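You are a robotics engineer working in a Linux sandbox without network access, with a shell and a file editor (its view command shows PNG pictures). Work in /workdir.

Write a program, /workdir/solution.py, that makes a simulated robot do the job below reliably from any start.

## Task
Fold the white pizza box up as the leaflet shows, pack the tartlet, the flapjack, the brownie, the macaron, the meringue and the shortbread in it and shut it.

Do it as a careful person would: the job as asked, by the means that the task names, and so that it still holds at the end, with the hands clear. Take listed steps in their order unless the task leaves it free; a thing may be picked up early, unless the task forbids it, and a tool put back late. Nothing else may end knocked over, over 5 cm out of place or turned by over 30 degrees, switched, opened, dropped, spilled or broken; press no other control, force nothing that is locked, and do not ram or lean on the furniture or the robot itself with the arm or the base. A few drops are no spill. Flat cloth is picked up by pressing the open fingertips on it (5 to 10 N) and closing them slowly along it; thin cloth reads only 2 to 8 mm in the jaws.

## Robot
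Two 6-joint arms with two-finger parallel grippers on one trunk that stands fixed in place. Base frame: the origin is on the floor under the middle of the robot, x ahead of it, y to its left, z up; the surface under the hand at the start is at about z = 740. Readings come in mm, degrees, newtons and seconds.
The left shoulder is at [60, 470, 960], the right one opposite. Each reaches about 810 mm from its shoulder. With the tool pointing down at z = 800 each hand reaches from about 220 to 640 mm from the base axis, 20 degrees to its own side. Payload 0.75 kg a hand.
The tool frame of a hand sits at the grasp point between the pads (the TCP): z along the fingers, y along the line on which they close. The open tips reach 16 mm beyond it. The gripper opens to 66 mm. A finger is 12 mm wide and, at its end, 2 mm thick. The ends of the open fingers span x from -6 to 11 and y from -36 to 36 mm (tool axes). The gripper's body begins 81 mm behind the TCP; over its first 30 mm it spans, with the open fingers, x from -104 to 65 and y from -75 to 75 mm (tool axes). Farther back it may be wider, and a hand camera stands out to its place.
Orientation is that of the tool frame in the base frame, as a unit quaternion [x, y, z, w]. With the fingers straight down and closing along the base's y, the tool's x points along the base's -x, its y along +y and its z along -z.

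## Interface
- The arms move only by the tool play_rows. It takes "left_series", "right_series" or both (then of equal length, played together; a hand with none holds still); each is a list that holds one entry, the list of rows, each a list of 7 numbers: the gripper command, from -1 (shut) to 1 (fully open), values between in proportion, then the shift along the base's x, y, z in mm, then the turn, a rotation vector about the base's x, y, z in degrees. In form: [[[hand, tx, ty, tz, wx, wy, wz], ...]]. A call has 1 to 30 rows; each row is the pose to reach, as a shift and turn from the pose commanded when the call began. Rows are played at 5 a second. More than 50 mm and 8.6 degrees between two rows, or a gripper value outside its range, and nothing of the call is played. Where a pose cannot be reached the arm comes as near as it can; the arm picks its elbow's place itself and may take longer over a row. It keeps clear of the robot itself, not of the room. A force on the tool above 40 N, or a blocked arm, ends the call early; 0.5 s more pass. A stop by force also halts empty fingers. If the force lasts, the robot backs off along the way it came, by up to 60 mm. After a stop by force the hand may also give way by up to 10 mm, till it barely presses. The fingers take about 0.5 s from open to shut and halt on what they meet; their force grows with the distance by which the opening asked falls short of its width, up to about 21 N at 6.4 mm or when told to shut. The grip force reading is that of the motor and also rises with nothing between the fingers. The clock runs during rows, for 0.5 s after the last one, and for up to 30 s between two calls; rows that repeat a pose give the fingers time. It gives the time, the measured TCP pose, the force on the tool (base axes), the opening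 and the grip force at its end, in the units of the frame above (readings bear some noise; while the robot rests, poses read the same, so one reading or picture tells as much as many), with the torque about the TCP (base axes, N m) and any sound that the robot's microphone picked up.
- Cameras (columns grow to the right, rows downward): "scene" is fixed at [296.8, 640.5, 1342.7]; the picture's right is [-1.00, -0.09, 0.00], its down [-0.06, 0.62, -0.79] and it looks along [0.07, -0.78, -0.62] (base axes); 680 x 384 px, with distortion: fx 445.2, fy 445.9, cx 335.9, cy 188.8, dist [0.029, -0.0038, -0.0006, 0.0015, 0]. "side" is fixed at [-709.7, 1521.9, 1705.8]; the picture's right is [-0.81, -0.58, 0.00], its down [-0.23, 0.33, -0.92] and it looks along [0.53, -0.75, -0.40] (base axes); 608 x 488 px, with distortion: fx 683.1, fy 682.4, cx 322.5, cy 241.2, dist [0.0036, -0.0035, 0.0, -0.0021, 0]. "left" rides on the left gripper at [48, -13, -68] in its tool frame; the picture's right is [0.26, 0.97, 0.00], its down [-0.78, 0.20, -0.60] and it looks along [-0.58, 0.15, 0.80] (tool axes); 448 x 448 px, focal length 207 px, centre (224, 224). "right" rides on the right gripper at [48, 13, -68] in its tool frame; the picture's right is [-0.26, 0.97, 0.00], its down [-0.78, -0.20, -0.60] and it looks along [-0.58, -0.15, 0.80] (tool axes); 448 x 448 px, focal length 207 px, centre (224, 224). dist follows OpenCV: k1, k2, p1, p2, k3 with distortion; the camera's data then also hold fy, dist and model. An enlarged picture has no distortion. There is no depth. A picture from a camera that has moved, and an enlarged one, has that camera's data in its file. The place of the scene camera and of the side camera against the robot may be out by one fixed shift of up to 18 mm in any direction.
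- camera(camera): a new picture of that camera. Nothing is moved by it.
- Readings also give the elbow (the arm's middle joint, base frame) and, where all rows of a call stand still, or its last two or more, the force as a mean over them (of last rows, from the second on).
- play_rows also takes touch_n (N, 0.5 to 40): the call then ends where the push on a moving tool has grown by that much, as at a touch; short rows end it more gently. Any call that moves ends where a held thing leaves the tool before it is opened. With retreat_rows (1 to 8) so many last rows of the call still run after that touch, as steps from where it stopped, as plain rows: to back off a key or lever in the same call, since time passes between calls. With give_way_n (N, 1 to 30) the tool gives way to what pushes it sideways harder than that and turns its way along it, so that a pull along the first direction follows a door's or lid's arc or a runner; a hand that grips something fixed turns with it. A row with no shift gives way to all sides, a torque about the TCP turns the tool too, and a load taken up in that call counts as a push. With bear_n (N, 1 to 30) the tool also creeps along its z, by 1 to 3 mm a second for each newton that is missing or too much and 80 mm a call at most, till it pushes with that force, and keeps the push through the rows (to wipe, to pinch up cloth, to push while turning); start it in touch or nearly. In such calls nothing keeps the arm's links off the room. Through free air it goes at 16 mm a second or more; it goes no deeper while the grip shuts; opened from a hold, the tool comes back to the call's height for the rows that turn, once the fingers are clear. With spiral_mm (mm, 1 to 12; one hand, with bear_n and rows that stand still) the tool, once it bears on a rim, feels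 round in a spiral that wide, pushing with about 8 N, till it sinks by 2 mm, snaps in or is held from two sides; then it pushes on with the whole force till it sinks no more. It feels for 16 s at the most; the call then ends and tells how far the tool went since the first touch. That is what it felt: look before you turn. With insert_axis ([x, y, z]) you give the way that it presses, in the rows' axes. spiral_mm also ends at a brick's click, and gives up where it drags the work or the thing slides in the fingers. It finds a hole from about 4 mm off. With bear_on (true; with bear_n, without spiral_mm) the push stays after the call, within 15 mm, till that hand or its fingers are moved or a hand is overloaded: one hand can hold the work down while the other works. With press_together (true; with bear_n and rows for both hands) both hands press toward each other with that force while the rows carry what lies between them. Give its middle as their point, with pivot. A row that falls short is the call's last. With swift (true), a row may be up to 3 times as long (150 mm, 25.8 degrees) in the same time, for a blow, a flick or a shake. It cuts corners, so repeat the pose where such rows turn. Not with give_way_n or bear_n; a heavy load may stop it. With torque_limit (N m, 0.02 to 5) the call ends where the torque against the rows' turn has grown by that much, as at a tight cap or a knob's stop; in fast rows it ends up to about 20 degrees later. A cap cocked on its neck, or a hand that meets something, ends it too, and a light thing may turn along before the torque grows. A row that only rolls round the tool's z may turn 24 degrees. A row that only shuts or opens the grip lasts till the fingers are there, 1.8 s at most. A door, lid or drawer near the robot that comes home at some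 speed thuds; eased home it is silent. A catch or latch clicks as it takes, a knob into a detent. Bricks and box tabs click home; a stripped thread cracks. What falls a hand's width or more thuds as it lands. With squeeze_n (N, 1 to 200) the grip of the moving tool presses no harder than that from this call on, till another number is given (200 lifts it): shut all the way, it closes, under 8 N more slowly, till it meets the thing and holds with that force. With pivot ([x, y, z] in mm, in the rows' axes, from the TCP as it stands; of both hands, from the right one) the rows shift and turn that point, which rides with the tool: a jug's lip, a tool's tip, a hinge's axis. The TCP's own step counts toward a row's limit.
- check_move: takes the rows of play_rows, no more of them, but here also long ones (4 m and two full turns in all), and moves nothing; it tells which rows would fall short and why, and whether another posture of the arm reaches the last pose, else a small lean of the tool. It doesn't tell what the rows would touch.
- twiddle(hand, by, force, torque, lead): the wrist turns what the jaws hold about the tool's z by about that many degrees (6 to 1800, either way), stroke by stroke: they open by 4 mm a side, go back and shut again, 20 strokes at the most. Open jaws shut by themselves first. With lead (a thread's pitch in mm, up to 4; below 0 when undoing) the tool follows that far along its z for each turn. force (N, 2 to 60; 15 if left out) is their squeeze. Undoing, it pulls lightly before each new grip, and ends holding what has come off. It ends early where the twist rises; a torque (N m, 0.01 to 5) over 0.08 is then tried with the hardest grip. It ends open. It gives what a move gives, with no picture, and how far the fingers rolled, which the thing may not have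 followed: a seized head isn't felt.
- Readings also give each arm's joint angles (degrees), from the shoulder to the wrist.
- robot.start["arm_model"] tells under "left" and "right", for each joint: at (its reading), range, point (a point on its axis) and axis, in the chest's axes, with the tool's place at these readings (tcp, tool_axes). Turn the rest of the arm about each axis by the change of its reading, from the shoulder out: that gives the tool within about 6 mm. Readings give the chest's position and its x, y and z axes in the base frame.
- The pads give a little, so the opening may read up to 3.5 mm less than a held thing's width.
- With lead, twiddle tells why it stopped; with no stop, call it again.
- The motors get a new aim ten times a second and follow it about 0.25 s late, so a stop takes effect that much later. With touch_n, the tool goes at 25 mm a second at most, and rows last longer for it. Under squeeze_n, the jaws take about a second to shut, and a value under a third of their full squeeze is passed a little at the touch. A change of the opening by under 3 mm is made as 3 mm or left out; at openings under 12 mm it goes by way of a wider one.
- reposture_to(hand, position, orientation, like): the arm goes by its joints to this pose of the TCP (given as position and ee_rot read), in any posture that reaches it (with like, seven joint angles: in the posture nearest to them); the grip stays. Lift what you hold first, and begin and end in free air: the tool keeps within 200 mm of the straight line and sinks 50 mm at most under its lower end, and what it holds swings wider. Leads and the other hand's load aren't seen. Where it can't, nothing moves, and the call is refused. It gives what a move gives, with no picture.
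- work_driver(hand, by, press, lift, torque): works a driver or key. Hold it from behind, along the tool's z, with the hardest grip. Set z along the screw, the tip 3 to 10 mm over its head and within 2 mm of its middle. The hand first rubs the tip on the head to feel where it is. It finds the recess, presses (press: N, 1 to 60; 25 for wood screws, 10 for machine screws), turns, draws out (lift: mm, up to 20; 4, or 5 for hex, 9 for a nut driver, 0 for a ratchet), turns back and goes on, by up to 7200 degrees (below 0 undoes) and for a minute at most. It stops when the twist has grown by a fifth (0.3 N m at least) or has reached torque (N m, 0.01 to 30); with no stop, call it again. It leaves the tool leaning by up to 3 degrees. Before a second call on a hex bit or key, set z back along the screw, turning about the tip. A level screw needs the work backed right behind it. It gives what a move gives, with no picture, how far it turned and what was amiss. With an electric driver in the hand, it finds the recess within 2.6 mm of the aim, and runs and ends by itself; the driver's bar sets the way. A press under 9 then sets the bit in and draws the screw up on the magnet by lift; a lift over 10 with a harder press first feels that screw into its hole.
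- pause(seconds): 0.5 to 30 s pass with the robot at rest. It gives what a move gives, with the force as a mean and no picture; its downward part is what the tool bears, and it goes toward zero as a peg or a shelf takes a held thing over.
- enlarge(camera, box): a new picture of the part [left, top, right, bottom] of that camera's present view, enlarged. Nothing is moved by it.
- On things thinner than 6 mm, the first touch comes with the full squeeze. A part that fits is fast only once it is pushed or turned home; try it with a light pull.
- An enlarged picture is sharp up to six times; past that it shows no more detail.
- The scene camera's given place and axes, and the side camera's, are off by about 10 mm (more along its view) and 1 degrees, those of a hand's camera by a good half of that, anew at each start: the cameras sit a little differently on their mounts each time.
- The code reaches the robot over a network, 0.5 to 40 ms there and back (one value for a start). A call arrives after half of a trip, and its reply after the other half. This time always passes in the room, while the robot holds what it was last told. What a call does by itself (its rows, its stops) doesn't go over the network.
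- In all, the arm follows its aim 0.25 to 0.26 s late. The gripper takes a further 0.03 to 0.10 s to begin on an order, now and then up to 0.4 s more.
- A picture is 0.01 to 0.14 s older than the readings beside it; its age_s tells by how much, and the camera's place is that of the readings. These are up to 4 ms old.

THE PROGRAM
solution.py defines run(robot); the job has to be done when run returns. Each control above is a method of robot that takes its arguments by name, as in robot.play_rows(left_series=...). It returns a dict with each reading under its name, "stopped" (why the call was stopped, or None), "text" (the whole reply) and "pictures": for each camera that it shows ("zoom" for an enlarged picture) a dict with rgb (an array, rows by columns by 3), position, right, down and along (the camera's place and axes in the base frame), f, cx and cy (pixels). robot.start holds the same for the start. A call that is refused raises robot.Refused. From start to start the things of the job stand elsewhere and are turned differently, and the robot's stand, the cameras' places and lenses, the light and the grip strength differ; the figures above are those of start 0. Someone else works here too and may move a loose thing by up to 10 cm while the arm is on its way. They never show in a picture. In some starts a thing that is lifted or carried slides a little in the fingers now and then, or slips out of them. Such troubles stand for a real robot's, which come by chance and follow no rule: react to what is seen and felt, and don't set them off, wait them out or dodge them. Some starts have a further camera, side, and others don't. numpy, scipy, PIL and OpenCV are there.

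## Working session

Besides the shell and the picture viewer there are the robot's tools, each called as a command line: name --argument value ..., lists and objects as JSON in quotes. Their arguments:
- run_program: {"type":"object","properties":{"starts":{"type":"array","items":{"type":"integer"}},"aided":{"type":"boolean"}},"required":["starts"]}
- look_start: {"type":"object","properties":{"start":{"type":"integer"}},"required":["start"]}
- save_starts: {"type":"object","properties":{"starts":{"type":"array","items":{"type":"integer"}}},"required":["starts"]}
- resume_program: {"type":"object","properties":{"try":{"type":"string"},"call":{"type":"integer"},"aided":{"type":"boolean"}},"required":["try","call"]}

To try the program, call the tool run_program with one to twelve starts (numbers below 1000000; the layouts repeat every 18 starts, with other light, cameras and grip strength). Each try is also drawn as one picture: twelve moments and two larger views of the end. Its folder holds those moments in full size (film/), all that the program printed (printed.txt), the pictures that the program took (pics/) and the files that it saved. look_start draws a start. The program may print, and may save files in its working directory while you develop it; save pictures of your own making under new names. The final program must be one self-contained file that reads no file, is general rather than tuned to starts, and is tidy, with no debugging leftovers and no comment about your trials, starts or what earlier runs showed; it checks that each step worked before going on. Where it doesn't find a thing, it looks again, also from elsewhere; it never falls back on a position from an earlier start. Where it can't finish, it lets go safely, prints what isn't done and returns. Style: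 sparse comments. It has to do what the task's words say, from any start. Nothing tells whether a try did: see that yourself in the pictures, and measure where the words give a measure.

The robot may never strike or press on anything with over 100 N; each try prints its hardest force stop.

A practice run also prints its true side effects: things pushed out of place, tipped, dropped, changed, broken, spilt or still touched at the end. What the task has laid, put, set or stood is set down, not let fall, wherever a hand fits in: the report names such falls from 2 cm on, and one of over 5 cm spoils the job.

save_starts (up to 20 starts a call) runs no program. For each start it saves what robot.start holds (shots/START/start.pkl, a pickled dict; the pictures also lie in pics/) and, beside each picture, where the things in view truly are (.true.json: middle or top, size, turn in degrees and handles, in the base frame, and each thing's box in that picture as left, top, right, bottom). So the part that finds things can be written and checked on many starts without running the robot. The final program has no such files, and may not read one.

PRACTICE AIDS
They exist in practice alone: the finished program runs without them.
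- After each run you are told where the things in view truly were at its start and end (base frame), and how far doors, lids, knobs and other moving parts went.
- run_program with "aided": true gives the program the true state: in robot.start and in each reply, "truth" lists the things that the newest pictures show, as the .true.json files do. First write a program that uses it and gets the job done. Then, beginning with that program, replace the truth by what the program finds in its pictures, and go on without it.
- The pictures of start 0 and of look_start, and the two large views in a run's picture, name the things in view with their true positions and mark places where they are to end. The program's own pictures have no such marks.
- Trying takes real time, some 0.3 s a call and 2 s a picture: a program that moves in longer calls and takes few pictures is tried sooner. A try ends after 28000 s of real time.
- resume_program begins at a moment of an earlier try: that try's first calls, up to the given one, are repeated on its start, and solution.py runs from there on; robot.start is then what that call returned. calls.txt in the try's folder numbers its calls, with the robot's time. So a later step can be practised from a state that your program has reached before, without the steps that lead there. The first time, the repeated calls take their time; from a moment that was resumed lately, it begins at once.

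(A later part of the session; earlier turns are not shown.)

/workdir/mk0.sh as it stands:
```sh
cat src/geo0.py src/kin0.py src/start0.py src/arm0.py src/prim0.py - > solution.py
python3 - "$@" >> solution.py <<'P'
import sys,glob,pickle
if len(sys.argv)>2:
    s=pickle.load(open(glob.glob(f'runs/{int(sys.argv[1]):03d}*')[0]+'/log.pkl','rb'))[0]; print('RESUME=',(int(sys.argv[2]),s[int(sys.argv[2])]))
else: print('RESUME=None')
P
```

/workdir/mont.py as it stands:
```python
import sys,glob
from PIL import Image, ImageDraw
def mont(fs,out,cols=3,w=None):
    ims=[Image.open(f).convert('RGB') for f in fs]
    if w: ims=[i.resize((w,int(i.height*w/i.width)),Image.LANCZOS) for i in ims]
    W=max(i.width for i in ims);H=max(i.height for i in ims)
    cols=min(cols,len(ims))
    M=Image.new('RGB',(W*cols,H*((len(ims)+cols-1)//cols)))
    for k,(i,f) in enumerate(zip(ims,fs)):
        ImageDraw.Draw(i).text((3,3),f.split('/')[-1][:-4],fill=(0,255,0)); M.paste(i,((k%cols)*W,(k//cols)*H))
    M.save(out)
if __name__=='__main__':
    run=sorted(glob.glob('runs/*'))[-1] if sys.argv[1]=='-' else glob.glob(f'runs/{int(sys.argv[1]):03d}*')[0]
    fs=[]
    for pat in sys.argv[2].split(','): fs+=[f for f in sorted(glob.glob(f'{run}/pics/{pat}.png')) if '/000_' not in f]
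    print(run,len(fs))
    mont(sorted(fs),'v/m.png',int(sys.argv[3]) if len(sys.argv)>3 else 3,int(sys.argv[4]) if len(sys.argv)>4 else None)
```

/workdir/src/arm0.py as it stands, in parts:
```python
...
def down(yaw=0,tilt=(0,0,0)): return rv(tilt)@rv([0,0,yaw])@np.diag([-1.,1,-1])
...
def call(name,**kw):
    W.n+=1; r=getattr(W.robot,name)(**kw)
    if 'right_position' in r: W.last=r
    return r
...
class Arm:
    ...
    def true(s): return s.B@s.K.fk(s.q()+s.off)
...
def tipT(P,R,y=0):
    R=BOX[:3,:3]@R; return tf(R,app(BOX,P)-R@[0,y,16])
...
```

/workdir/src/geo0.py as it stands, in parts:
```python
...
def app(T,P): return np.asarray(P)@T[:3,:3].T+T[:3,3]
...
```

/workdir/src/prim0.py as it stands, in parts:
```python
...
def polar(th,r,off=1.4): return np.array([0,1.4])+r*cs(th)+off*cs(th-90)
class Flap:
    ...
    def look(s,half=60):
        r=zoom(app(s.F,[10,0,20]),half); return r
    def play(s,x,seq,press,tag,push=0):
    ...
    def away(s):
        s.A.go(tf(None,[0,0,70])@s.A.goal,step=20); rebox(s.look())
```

resume_program --try "020_start0" --call 37 --aided true

```text
start 0: the program ran to its end; ended at 72 s after 18 calls; force stops 1, the hardest at 42 N; side effects: none; picture: runs/021_start0/film.png
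truly, at the start (base frame, mm): white pizza box middle [452.0, -228.0, 741.0], turned -175.0 degrees; tartlet middle [434.0, 248.0, 753.0], turned -114.0 degrees; white pizza box inside top [452.0, -230.0, 743.0], turned -175.0 degrees; flapjack middle [395.0, 176.0, 753.0], turned -30.0 degrees; brownie middle [510.0, 208.0, 754.0], turned -123.0 degrees; macaron middle [471.0, 135.0, 754.0], turned -111.0 degrees; meringue middle [586.0, 167.0, 754.0], turned -25.0 degrees; shortbread middle [547.0, 95.0, 752.0], turned -32.0 degrees; white pizza box right front ear middle [315.0, -108.0, 741.0], turned to -0.0 degrees (shut 90.0, open 0.0); white pizza box right side middle [327.0, -240.0, 741.0], turned to 0.0 degrees (shut 90.0, open 0.0); white pizza box front wall middle [440.0, -98.0, 741.0], turned to -0.0 degrees (shut 90.0, open 0.0); small baking tray middle [490.0, 171.0, 744.0], turned -118.0 degrees; white pizza box wall top middle [437.0, -70.0, 741.0], turned to 0.0 degrees (shut 90.0, open 0.0); white pizza box inner wall middle [435.0, -44.0, 741.0], turned to 0.0 degrees (shut 90.0, open 0.0); white pizza box right back ear middle [339.0, -369.0, 741.0], turned to 0.0 degrees (shut 90.0, open 0.0); white pizza box left front ear middle [564.0, -84.0, 741.0], turned to -0.0 degrees (shut 90.0, open 0.0)
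truly, at the end (base frame, mm): white pizza box middle [476.0, -222.0, 742.0], turned -170.0 degrees; tartlet middle [434.0, 248.0, 753.0], turned -114.0 degrees; white pizza box inside top [477.0, -224.0, 743.0], turned -170.0 degrees; flapjack middle [395.0, 176.0, 753.0], turned -30.0 degrees; brownie middle [510.0, 208.0, 754.0], turned -123.0 degrees; macaron middle [471.0, 135.0, 754.0], turned -111.0 degrees; meringue middle [586.0, 167.0, 754.0], turned -25.0 degrees; shortbread middle [547.0, 95.0, 752.0], turned -32.0 degrees; white pizza box right lid wing middle [424.0, -495.0, 760.0], turned to 83.7 degrees (shut 90.0, open 0.0); white pizza box lid middle [521.0, -474.0, 741.0], turned to 0.0 degrees (shut 90.0, open 0.0); white pizza box right back ear middle [375.0, -372.0, 742.0], turned to 0.1 degrees (shut 90.0, open 0.0); white pizza box lid flap middle [542.0, -593.0, 742.0], turned to 0.4 degrees (shut 90.0, open 0.0); white pizza box back wall middle [499.0, -351.0, 742.0], turned to -0.0 degrees (shut 90.0, open 0.0); white pizza box left lid wing middle [636.0, -457.0, 742.0], turned to 0.5 degrees (shut 90.0, open 0.0); white pizza box left back ear middle [622.0, -328.0, 742.0], turned to 0.0 degrees (shut 90.0, open 0.0); white pizza box right side middle [352.0, -244.0, 742.0], turned to 0.1 degrees (shut 90.0, open 0.0)
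truly, parts that move: white pizza box right front ear turns from 90 (shut) to 0 (open) degrees: -0 at the start, -0 to -0 on the way, -0 at the end; white pizza box right side turns from 90 (shut) to 0 (open) degrees: 0 at the start, 0 to 0.1 on the way, 0.1 at the end; white pizza box front wall turns from 90 (shut) to 0 (open) degrees: -0 at the start, -0 to -0 on the way, -0 at the end; white pizza box wall top turns from 90 (shut) to 0 (open) degrees: 0 at the start, 0 to 0 on the way, 0 at the end; white pizza box inner wall turns from 90 (shut) to 0 (open) degrees: 0 at the start, 0 to 0 on the way, 0 at the end; white pizza box right back ear turns from 90 (shut) to 0 (open) degrees: 0 at the start, 0 to 0.1 on the way, 0.1 at the end; white pizza box left front ear turns from 90 (shut) to 0 (open) degrees: -0 at the start, -0 to -0 on the way, -0 at the end; white pizza box right lid wing turns from 90 (shut) to 0 (open) degrees: 24.6 at the start, 24.6 to 156.6 on the way, 83.7 at the end
    {'right lid wing': 66.3, 'left lid wing': 0.5} ([470.0, -223.0, 742.0], -171.0, 0)
#42 r land [ 88.  270.    3.3] e [1.8 0.  0.5] F [ 6  0 21] [ 8 65 -5] w 64.6 0.3 
    {} ([470.0, -223.0, 742.0], -171.0, 0)
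#44 r flat [ 69.1 270.   16.2] e [ 1.4 -0.   0. ] F [ 7 -1 25] [ 6 22 10] w 37.4 0.0 
    {'right lid wing': 111.9} ([470.0, -223.0, 742.0], -171.0, 0)
#46 r flat [ 67.2 269.7  10.9] e [ 4.3 -0.3 -0.2] F [ 2  0 18] [  1 -25   6] w 22.4 0.0 
    {'right lid wing': 132.6} ([470.0, -223.0, 742.0], -171.0, 0)
#48 r flat [ 66.2 269.9   6.6] e [ 4.2 -0.1  0.8] F [ 0  0 17] [  6 -26  -2] w 19.2 0.0 
    {'right lid wing': 156.6} ([470.0, -223.0, 742.0], -171.0, 0)
#50 r flat [ 64.9 270.4  10.4] e [2.7 0.4 7.6] F [ 2 -1  7] [-1 -9 -5] w 31.7 1.8 stopped in row 5 (right hand): the force on the tool passed its limit at 42 N (the reading
    {'right lid wing': 140.5} ([472.0, -222.0, 742.0], -170.0, 0)
#52 r back [ 84.6 271.2   8. ] e [-1.4  1.2  2.1] F [-3  1 -1] [-1  1 -4] w 65.9 0.0 
    {'right lid wing': 83.7} ([476.0, -222.0, 742.0], -170.0, 0)
    {} ([476.0, -222.0, 742.0], -170.0, 0)
```

```bash
cd /workdir; python3 mont.py 21 '*zoom' 4 450
```

```text
runs/021_start0 8
```

View /workdir/v/m.png

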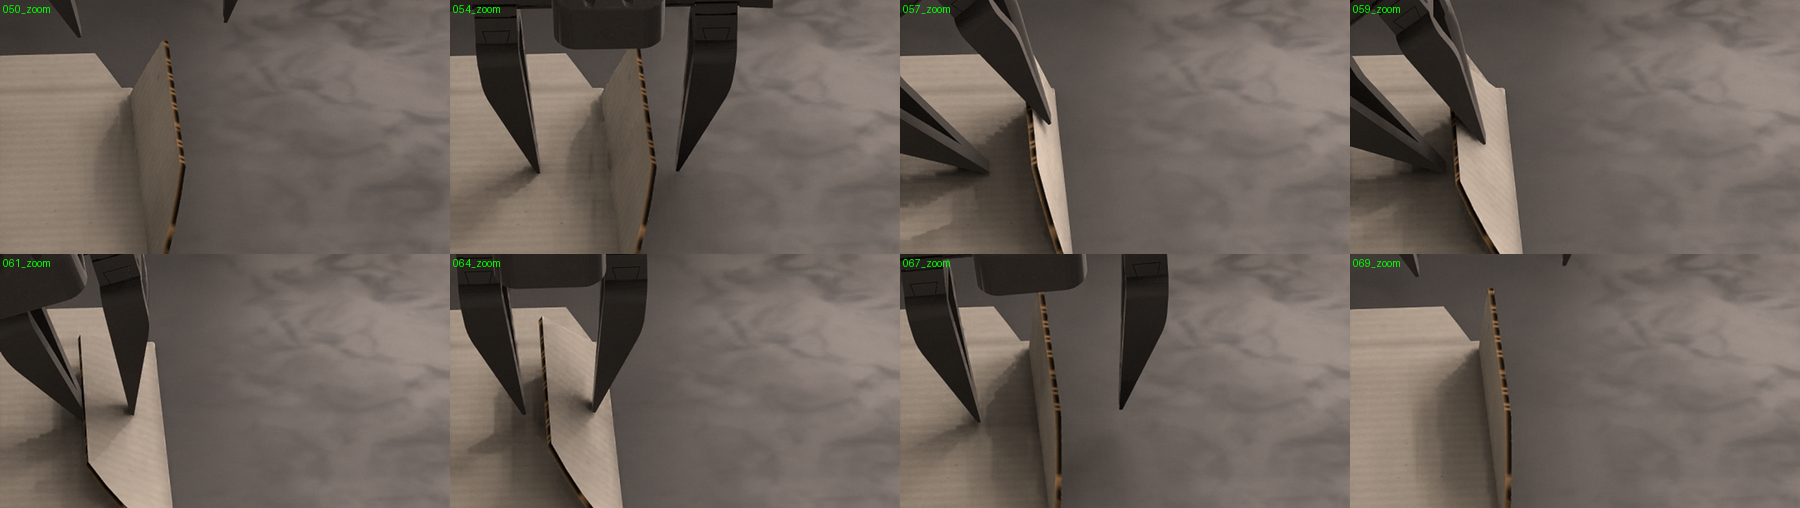

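```bash
cd /workdir; sh mk0.sh 21 46 <<'E'
def main(R,L):
    f=Flap(R,'right lid wing',(98.3,270),0,39.1); s=f
    def O(t,r,psi,w):
        p=polar(t,r); return tipT(app(s.F,[p[0],0,p[1]]),s.F[:3,:3]@down(-90,[0,-psi,0]),w/2)
    R.play([O(140,25,a,24) for a in (38,32,26,20,14,8,2,-4,-10)],press=3,tag='untilt'); s.look()
    for t,F in ((150,5),(160,8),(168,8),(176,10),(180,16),(180,24)):
        R.play([O(t,25,-10,24)]*2,press=F,tag='press'); s.look()
    call('pause',seconds=10)
    R.play([O(t,25,-10,24) for t in (170,160,150,135,120,105,90,80,70)],tag='back'); s.look()
    f.away()
E
```

```text
(no output)
```

resume_program --try "021_start0" --call 46 --aided true

```text
start 0: the program ran to its end; ended at 85 s after 19 calls; force stops 0; side effects: none; picture: runs/022_start0/film.png
truly, at the start (base frame, mm): white pizza box middle [452.0, -228.0, 741.0], turned -175.0 degrees; tartlet middle [434.0, 248.0, 753.0], turned -114.0 degrees; white pizza box inside top [452.0, -230.0, 743.0], turned -175.0 degrees; flapjack middle [395.0, 176.0, 753.0], turned -30.0 degrees; brownie middle [510.0, 208.0, 754.0], turned -123.0 degrees; macaron middle [471.0, 135.0, 754.0], turned -111.0 degrees; meringue middle [586.0, 167.0, 754.0], turned -25.0 degrees; shortbread middle [547.0, 95.0, 752.0], turned -32.0 degrees; white pizza box right front ear middle [315.0, -108.0, 741.0], turned to -0.0 degrees (shut 90.0, open 0.0); white pizza box right side middle [327.0, -240.0, 741.0], turned to 0.0 degrees (shut 90.0, open 0.0); white pizza box front wall middle [440.0, -98.0, 741.0], turned to -0.0 degrees (shut 90.0, open 0.0); small baking tray middle [490.0, 171.0, 744.0], turned -118.0 degrees; white pizza box wall top middle [437.0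, -70.0, 741.0], turned to 0.0 degrees (shut 90.0, open 0.0); white pizza box inner wall middle [435.0, -44.0, 741.0], turned to 0.0 degrees (shut 90.0, open 0.0); white pizza box right back ear middle [339.0, -369.0, 741.0], turned to 0.0 degrees (shut 90.0, open 0.0); white pizza box left front ear middle [564.0, -84.0, 741.0], turned to -0.0 degrees (shut 90.0, open 0.0)
truly, at the end (base frame, mm): white pizza box middle [480.0, -222.0, 741.0], turned -169.0 degrees; tartlet middle [434.0, 248.0, 753.0], turned -114.0 degrees; white pizza box inside top [480.0, -224.0, 743.0], turned -169.0 degrees; flapjack middle [395.0, 176.0, 753.0], turned -30.0 degrees; brownie middle [510.0, 208.0, 754.0], turned -123.0 degrees; macaron middle [471.0, 135.0, 754.0], turned -111.0 degrees; meringue middle [586.0, 167.0, 754.0], turned -25.0 degrees; shortbread middle [547.0, 95.0, 752.0], turned -32.0 degrees; white pizza box right lid wing middle [425.0, -496.0, 759.0], turned to 69.4 degrees (shut 90.0, open 0.0); white pizza box lid middle [527.0, -474.0, 741.0], turned to -0.0 degrees (shut 90.0, open 0.0); white pizza box right back ear middle [380.0, -373.0, 742.0], turned to 0.1 degrees (shut 90.0, open 0.0); white pizza box lid flap middle [549.0, -593.0, 742.0], turned to 0.3 degrees (shut 90.0, open 0.0); white pizza box back wall middle [504.0, -351.0, 742.0], turned to 0.0 degrees (shut 90.0, open 0.0); white pizza box left lid wing middle [641.0, -456.0, 742.0], turned to 0.5 degrees (shut 90.0, open 0.0); white pizza box right side middle [356.0, -245.0, 742.0], turned to 0.1 degrees (shut 90.0, open 0.0); white pizza box left back ear middle [627.0, -327.0, 742.0], turned to 0.0 degrees (shut 90.0, open 0.0)
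truly, parts that move: white pizza box right front ear turns from 90 (shut) to 0 (open) degrees: -0 at the start, -0 to -0 on the way, -0 at the end; white pizza box right side turns from 90 (shut) to 0 (open) degrees: 0 at the start, 0 to 0.1 on the way, 0.1 at the end; white pizza box front wall turns from 90 (shut) to 0 (open) degrees: -0 at the start, -0 to -0 on the way, -0 at the end; white pizza box wall top turns from 90 (shut) to 0 (open) degrees: 0 at the start, 0 to 0 on the way, 0 at the end; white pizza box inner wall turns from 90 (shut) to 0 (open) degrees: 0 at the start, 0 to 0 on the way, 0 at the end; white pizza box right back ear turns from 90 (shut) to 0 (open) degrees: 0 at the start, 0 to 0.1 on the way, 0.1 at the end; white pizza box left front ear turns from 90 (shut) to 0 (open) degrees: -0 at the start, -0 to -0 on the way, -0 at the end; white pizza box right lid wing turns from 90 (shut) to 0 (open) degrees: 66.3 at the start, 66.3 to 132.6 on the way, 69.4 at the end
#47 r untilt [ 72.1 270.7  18.7] e [ 3.8  0.7 -1.9] F [-2  1 -1] [-2 -4 -3] w 24.0 0.3 
    {'right lid wing': 80.7, 'left lid wing': 0.5} ([476.0, -221.0, 742.0], -170.0, 0)
#49 r press [ 71.8 269.7  14.4] e [ 6.3 -0.3 -2.8] F [2 0 0] [-3  6 -1] w 23.7 0.1 
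    {'right lid wing': 77.0} ([477.0, -221.0, 742.0], -170.0, 0)
#51 r press [ 71.  268.3   9.1] e [ 7.5 -1.7 -4.3] F [2 0 0] [ 3  2 -4] w 23.7 0.4 
    {'right lid wing': 74.4} ([477.0, -221.0, 742.0], -170.0, 0)
#53 r press [ 70.  268.4   5.4] e [ 7.7 -1.6 -4.6] F [2 0 1] [-2  4 -1] w 23.7 0.6 
    {} ([477.0, -221.0, 742.0], -170.0, 0)
#55 r press [ 68.9 268.6   2.6] e [ 7.3 -1.4 -4. ] F [4 0 7] [  8 -17  -2] w 24.3 1.4 
    {} ([477.0, -221.0, 742.0], -170.0, 0)
#57 r press [ 68.8 268.7   2.4] e [ 7.3 -1.3 -2.5] F [ 6 -1 16] [ 17 -15  -5] w 24.3 1.0 
    {} ([478.0, -221.0, 742.0], -170.0, 0)
#59 r press [ 68.9 268.7   2.5] e [ 7.4 -1.3 -2.4] F [ 7 -2 24] [ 11 -26   4] w 24.0 1.2 
    {} ([478.0, -221.0, 741.0], -170.0, 0)
#62 r back [ 94.3 270.1  27.4] e [-2.1  0.1  0.9] F [-3 -1 -1] [ 2 -6  0] w 23.7 0.3 
    {'right lid wing': 69.7} ([480.0, -222.0, 741.0], -169.0, 0)
    {'right lid wing': 69.4} ([480.0, -222.0, 741.0], -169.0, 0)
```

```bash
cd /workdir; sh mk0.sh 21 48 <<'E'
def main(R,L):
    f=Flap(R,'right lid wing',(98.3,270),0,39.1); s=f
    def O(t,r,psi,w):
        p=polar(t,r); return tipT(app(s.F,[p[0],0,p[1]]),s.F[:3,:3]@down(-90,[0,-psi,0]),w/2)
    ws=(20,22,24,26,28,30)
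    R.play([O(162,24,a,w) for a,w in zip((17,11,5,0,-5,-8),ws)],ws,press=8,tag='untilt'); s.look()
    for t,F in ((168,8),(176,10),(180,16),(180,24)):
        R.play([O(t,24,-8,30)]*2,press=F,tag='press'); s.look()
    R.play([O(t,24,-8,30) for t in (170,160,150,135,120,105,90,80,70)],tag='back'); s.look()
    f.away()
E
```

```text
(no output)
```

resume_program --try "021_start0" --call 48 --aided true

```text
start 0: the program ran to its end; ended at 73 s after 14 calls; force stops 0; side effects: none; picture: runs/023_start0/film.png
truly, at the start (base frame, mm): white pizza box middle [452.0, -228.0, 741.0], turned -175.0 degrees; tartlet middle [434.0, 248.0, 753.0], turned -114.0 degrees; white pizza box inside top [452.0, -230.0, 743.0], turned -175.0 degrees; flapjack middle [395.0, 176.0, 753.0], turned -30.0 degrees; brownie middle [510.0, 208.0, 754.0], turned -123.0 degrees; macaron middle [471.0, 135.0, 754.0], turned -111.0 degrees; meringue middle [586.0, 167.0, 754.0], turned -25.0 degrees; shortbread middle [547.0, 95.0, 752.0], turned -32.0 degrees; white pizza box right front ear middle [315.0, -108.0, 741.0], turned to -0.0 degrees (shut 90.0, open 0.0); white pizza box right side middle [327.0, -240.0, 741.0], turned to 0.0 degrees (shut 90.0, open 0.0); white pizza box front wall middle [440.0, -98.0, 741.0], turned to -0.0 degrees (shut 90.0, open 0.0); small baking tray middle [490.0, 171.0, 744.0], turned -118.0 degrees; white pizza box wall top middle [437.0, -70.0, 741.0], turned to 0.0 degrees (shut 90.0, open 0.0); white pizza box inner wall middle [435.0, -44.0, 741.0], turned to 0.0 degrees (shut 90.0, open 0.0); white pizza box right back ear middle [339.0, -369.0, 741.0], turned to 0.0 degrees (shut 90.0, open 0.0); white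 pizza box left front ear middle [564.0, -84.0, 741.0], turned to -0.0 degrees (shut 90.0, open 0.0)
truly, at the end (base frame, mm): white pizza box middle [474.0, -222.0, 741.0], turned -171.0 degrees; tartlet middle [434.0, 248.0, 753.0], turned -114.0 degrees; white pizza box inside top [475.0, -224.0, 743.0], turned -171.0 degrees; flapjack middle [395.0, 176.0, 753.0], turned -30.0 degrees; brownie middle [510.0, 208.0, 754.0], turned -123.0 degrees; macaron middle [471.0, 135.0, 754.0], turned -111.0 degrees; meringue middle [586.0, 167.0, 754.0], turned -25.0 degrees; shortbread middle [547.0, 95.0, 752.0], turned -32.0 degrees; white pizza box right lid wing middle [423.0, -494.0, 760.0], turned to 94.5 degrees (shut 90.0, open 0.0); white pizza box lid middle [516.0, -475.0, 741.0], turned to -0.0 degrees (shut 90.0, open 0.0); white pizza box right back ear middle [372.0, -371.0, 742.0], turned to 0.1 degrees (shut 90.0, open 0.0); white pizza box lid flap middle [536.0, -594.0, 742.0], turned to 0.3 degrees (shut 90.0, open 0.0); white pizza box back wall middle [496.0, -351.0, 741.0], turned to 0.0 degrees (shut 90.0, open 0.0); white pizza box left lid wing middle [631.0, -459.0, 742.0], turned to 0.5 degrees (shut 90.0, open 0.0); white pizza box right side middle [350.0, -243.0, 742.0], turned to 0.1 degrees (shut 90.0, open 0.0); white pizza box left back ear middle [619.0, -330.0, 742.0], turned to 0.0 degrees (shut 90.0, open 0.0)
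truly, parts that move: white pizza box right front ear turns from 90 (shut) to 0 (open) degrees: -0 at the start, -0 to -0 on the way, -0 at the end; white pizza box right side turns from 90 (shut) to 0 (open) degrees: 0 at the start, 0 to 0.1 on the way, 0.1 at the end; white pizza box front wall turns from 90 (shut) to 0 (open) degrees: -0 at the start, -0 to -0 on the way, -0 at the end; white pizza box wall top turns from 90 (shut) to 0 (open) degrees: 0 at the start, 0 to 0 on the way, 0 at the end; white pizza box inner wall turns from 90 (shut) to 0 (open) degrees: 0 at the start, 0 to 0 on the way, 0 at the end; white pizza box right back ear turns from 90 (shut) to 0 (open) degrees: 0 at the start, 0 to 0.1 on the way, 0.1 at the end; white pizza box left front ear turns from 90 (shut) to 0 (open) degrees: -0 at the start, -0 to -0 on the way, -0 at the end; white pizza box right lid wing turns from 90 (shut) to 0 (open) degrees: 132.6 at the start, 94.5 to 172 on the way, 94.5 at the end
#49 r untilt [ 65.8 270.2  12.4] e [4.7 0.2 0.2] F [ 2  0 10] [ -1 -26  -2] w 31.0 1.6 
    {'right lid wing': 140.5, 'left lid wing': 0.5} ([470.0, -223.0, 742.0], -171.0, 0)
#51 r press [ 64.4 270.2  10.8] e [4.2 0.2 0.9] F [ 4 -1 11] [ -5 -22  -7] w 30.7 1.1 
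    {'right lid wing': 150.5} ([470.0, -223.0, 742.0], -171.0, 0)
#53 r press [ 62.9 270.1   7.5] e [3.3 0.1 1. ] F [ 4  0 11] [  6 -10  -5] w 30.1 0.4 
    {'right lid wing': 168.9} ([470.0, -223.0, 742.0], -171.0, 0)
#55 r press [ 62.4 270.4   6.8] e [3.  0.4 1.9] F [ 5  0 21] [  7 -40   2] w 30.7 1.7 
    {'right lid wing': 172.0} ([470.0, -223.0, 742.0], -171.0, 0)
#57 r press [ 62.4 270.5   6.8] e [3.  0.5 1.9] F [ 4  0 28] [ 13 -49  -1] w 30.4 0.7 
    {} ([470.0, -223.0, 742.0], -171.0, 0)
#59 r back [ 92.3 270.7  27.3] e [-0.7  0.7  1.8] F [-3  1 -1] [-2 -3  3] w 30.1 0.1 
    {'right lid wing': 95.3} ([474.0, -222.0, 741.0], -170.0, 0)
    {'right lid wing': 94.5} ([474.0, -222.0, 741.0], -171.0, 0)
```

```bash
cd /workdir; cat rect.py tools_truth.py; ls shots/2 shots/2/pics; python3 - <<'E'
import json
print(json.dumps(json.load(open('/workdir/shots/2/pics/000_scene.true.json')))[:1500])
E
```

```text
import numpy as np, cv2, pickle
def proj(p,P):
    d=P-np.array(p['position']); x=d@np.array(p['right']); y=d@np.array(p['down']); z=d@np.array(p['along'])
    z=np.where(z<1,1e-3,z); x=x/z;y=y/z
    if 'dist' in p:
        k1,k2,p1,p2,k3=p['dist']; r=np.minimum(x*x+y*y,3); s=1+k1*r+k2*r*r+k3*r**3
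        x,y=x*s+2*p1*x*y+p2*(r+2*x*x),y*s+p1*(r+2*y*y)+2*p2*x*y
    return np.stack([p['f']*x+p['cx'],p.get('fy',p['f'])*y+p['cy']],-1)
def top(p,z=741,xr=(0,900),yr=(-800,500),s=0.5):
    xs=np.arange(xr[1],xr[0],-1/s); ys=np.arange(yr[1],yr[0],-1/s)
    X,Y=np.meshgrid(xs,ys,indexing='ij'); uv=proj(p,np.stack([X,Y,0*X+z],-1)).astype(np.float32)
    return cv2.remap(p['rgb'],uv[...,0],uv[...,1],cv2.INTER_LINEAR)
import json,glob
def truth(n):
    d={}
    for f in glob.glob(f'/workdir/shots/{n}/pics/*.true.json'):
        for t in json.load(open(f))['things']:
            d.setdefault(t['name'],t)
    return d
shots/2:
pics
start.pkl

shots/2/pics:
000_left.json
000_left.png
000_left.true.json
000_right.json
000_right.png
000_right.true.json
000_scene.json
000_scene.png
000_scene.true.json
000_side.json
000_side.png
000_side.true.json
{"time_s": 0.0, "things": [{"name": "white pizza box", "centre": [505.0, -363.0, 741.0], "size": [203.0, 213.0, 3.0], "yaw": 153.0, "tilt": 0, "foot_top_z": [740.0, 743.0], "box": [312, 161, 442, 237]}, {"name": "tartlet", "centre": [656.0, 103.0, 753.0], "size": [50.0, 50.0, 18.0], "yaw": 128.0, "tilt": 0, "foot_top_z": [744.0, 762.0], "box": [115, 252, 146, 278]}, {"name": "white pizza box inside", "top": [504.0, -364.0, 743.0], "size": [176.0, 176.0], "yaw": 153.0}, {"name": "flapjack", "centre": [610.0, 171.0, 753.0], "size": [60.0, 32.0, 18.0], "yaw": -148.0, "tilt": 0, "foot_top_z": [744.0, 762.0], "box": [83, 288, 128, 315]}, {"name": "brownie", "centre": [585.0, 54.0, 754.0], "size": [44.0, 44.0, 20.0], "yaw": 119.0, "tilt": 0, "foot_top_z": [744.0, 764.0], "box": [159, 258, 196, 287]}, {"name": "macaron", "centre": [539.0, 122.0, 754.0], "size": [42.0, 42.0, 21.0], "yaw": 131.0, "tilt": 0, "foot_top_z": [744.0, 765.0], "box": [141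, 296, 169, 322]}, {"name": "meringue", "centre": [514.0, 6.0, 754.0], "size": [44.0, 44.0, 21.0], "yaw": -143.0, "tilt": 0, "foot_top_z": [744.0, 765.0], "box": [212, 270, 239, 293]}, {"name": "shortbread", "centre": [468.0, 74.0, 752.0], "size": [66.0, 26.0, 16.0], "yaw": -150.0, "tilt": 0, "foot_top_z": [744.0, 760.0], "box": [183, 305, 229, 331]}, {"name": "white pizza box right front ear", "centre": [452.0, -188.0, 741.0], "handles": [[466.0, -170.0, 741.0]], "moves": "turns", "axis": [0.89, -0.45, 0.0], "pivot": [438.0, -214.0, 741.0],
```

```bash
cd /workdir; ls; ls src runs | head -80; cat mk0.sh; wc -l src/*.py
```

```text
an1.py
an2.py
an3.py
an4.py
an5.py
fit5.pkl
lp.py
mk0.sh
mont.py
pics
rect.py
runs
shots
solution.py
src
start0
tools_truth.py
truepose.npy
v
runs:
002_start0
003_start0
004_start5
005_start0
006_start0
007_start0
008_start0
009_start0
010_start0
011_start0
012_start0
013_start0
014_start0
015_start0
016_start0
017_start0
018_start0
019_start0
020_start0
021_start0
022_start0
023_start0

src:
arm0.py
exp0.py
geo0.py
kin0.py
prim0.py
start0.py
cat src/geo0.py src/kin0.py src/start0.py src/arm0.py src/prim0.py - > solution.py
python3 - "$@" >> solution.py <<'P'
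import sys,glob,pickle
if len(sys.argv)>2:
    s=pickle.load(open(glob.glob(f'runs/{int(sys.argv[1]):03d}*')[0]+'/log.pkl','rb'))[0]; print('RESUME=',(int(sys.argv[2]),s[int(sys.argv[2])]))
else: print('RESUME=None')
P
   99 src/arm0.py
   23 src/exp0.py
   65 src/geo0.py
   26 src/kin0.py
   60 src/prim0.py
    2 src/start0.py
  275 total
```

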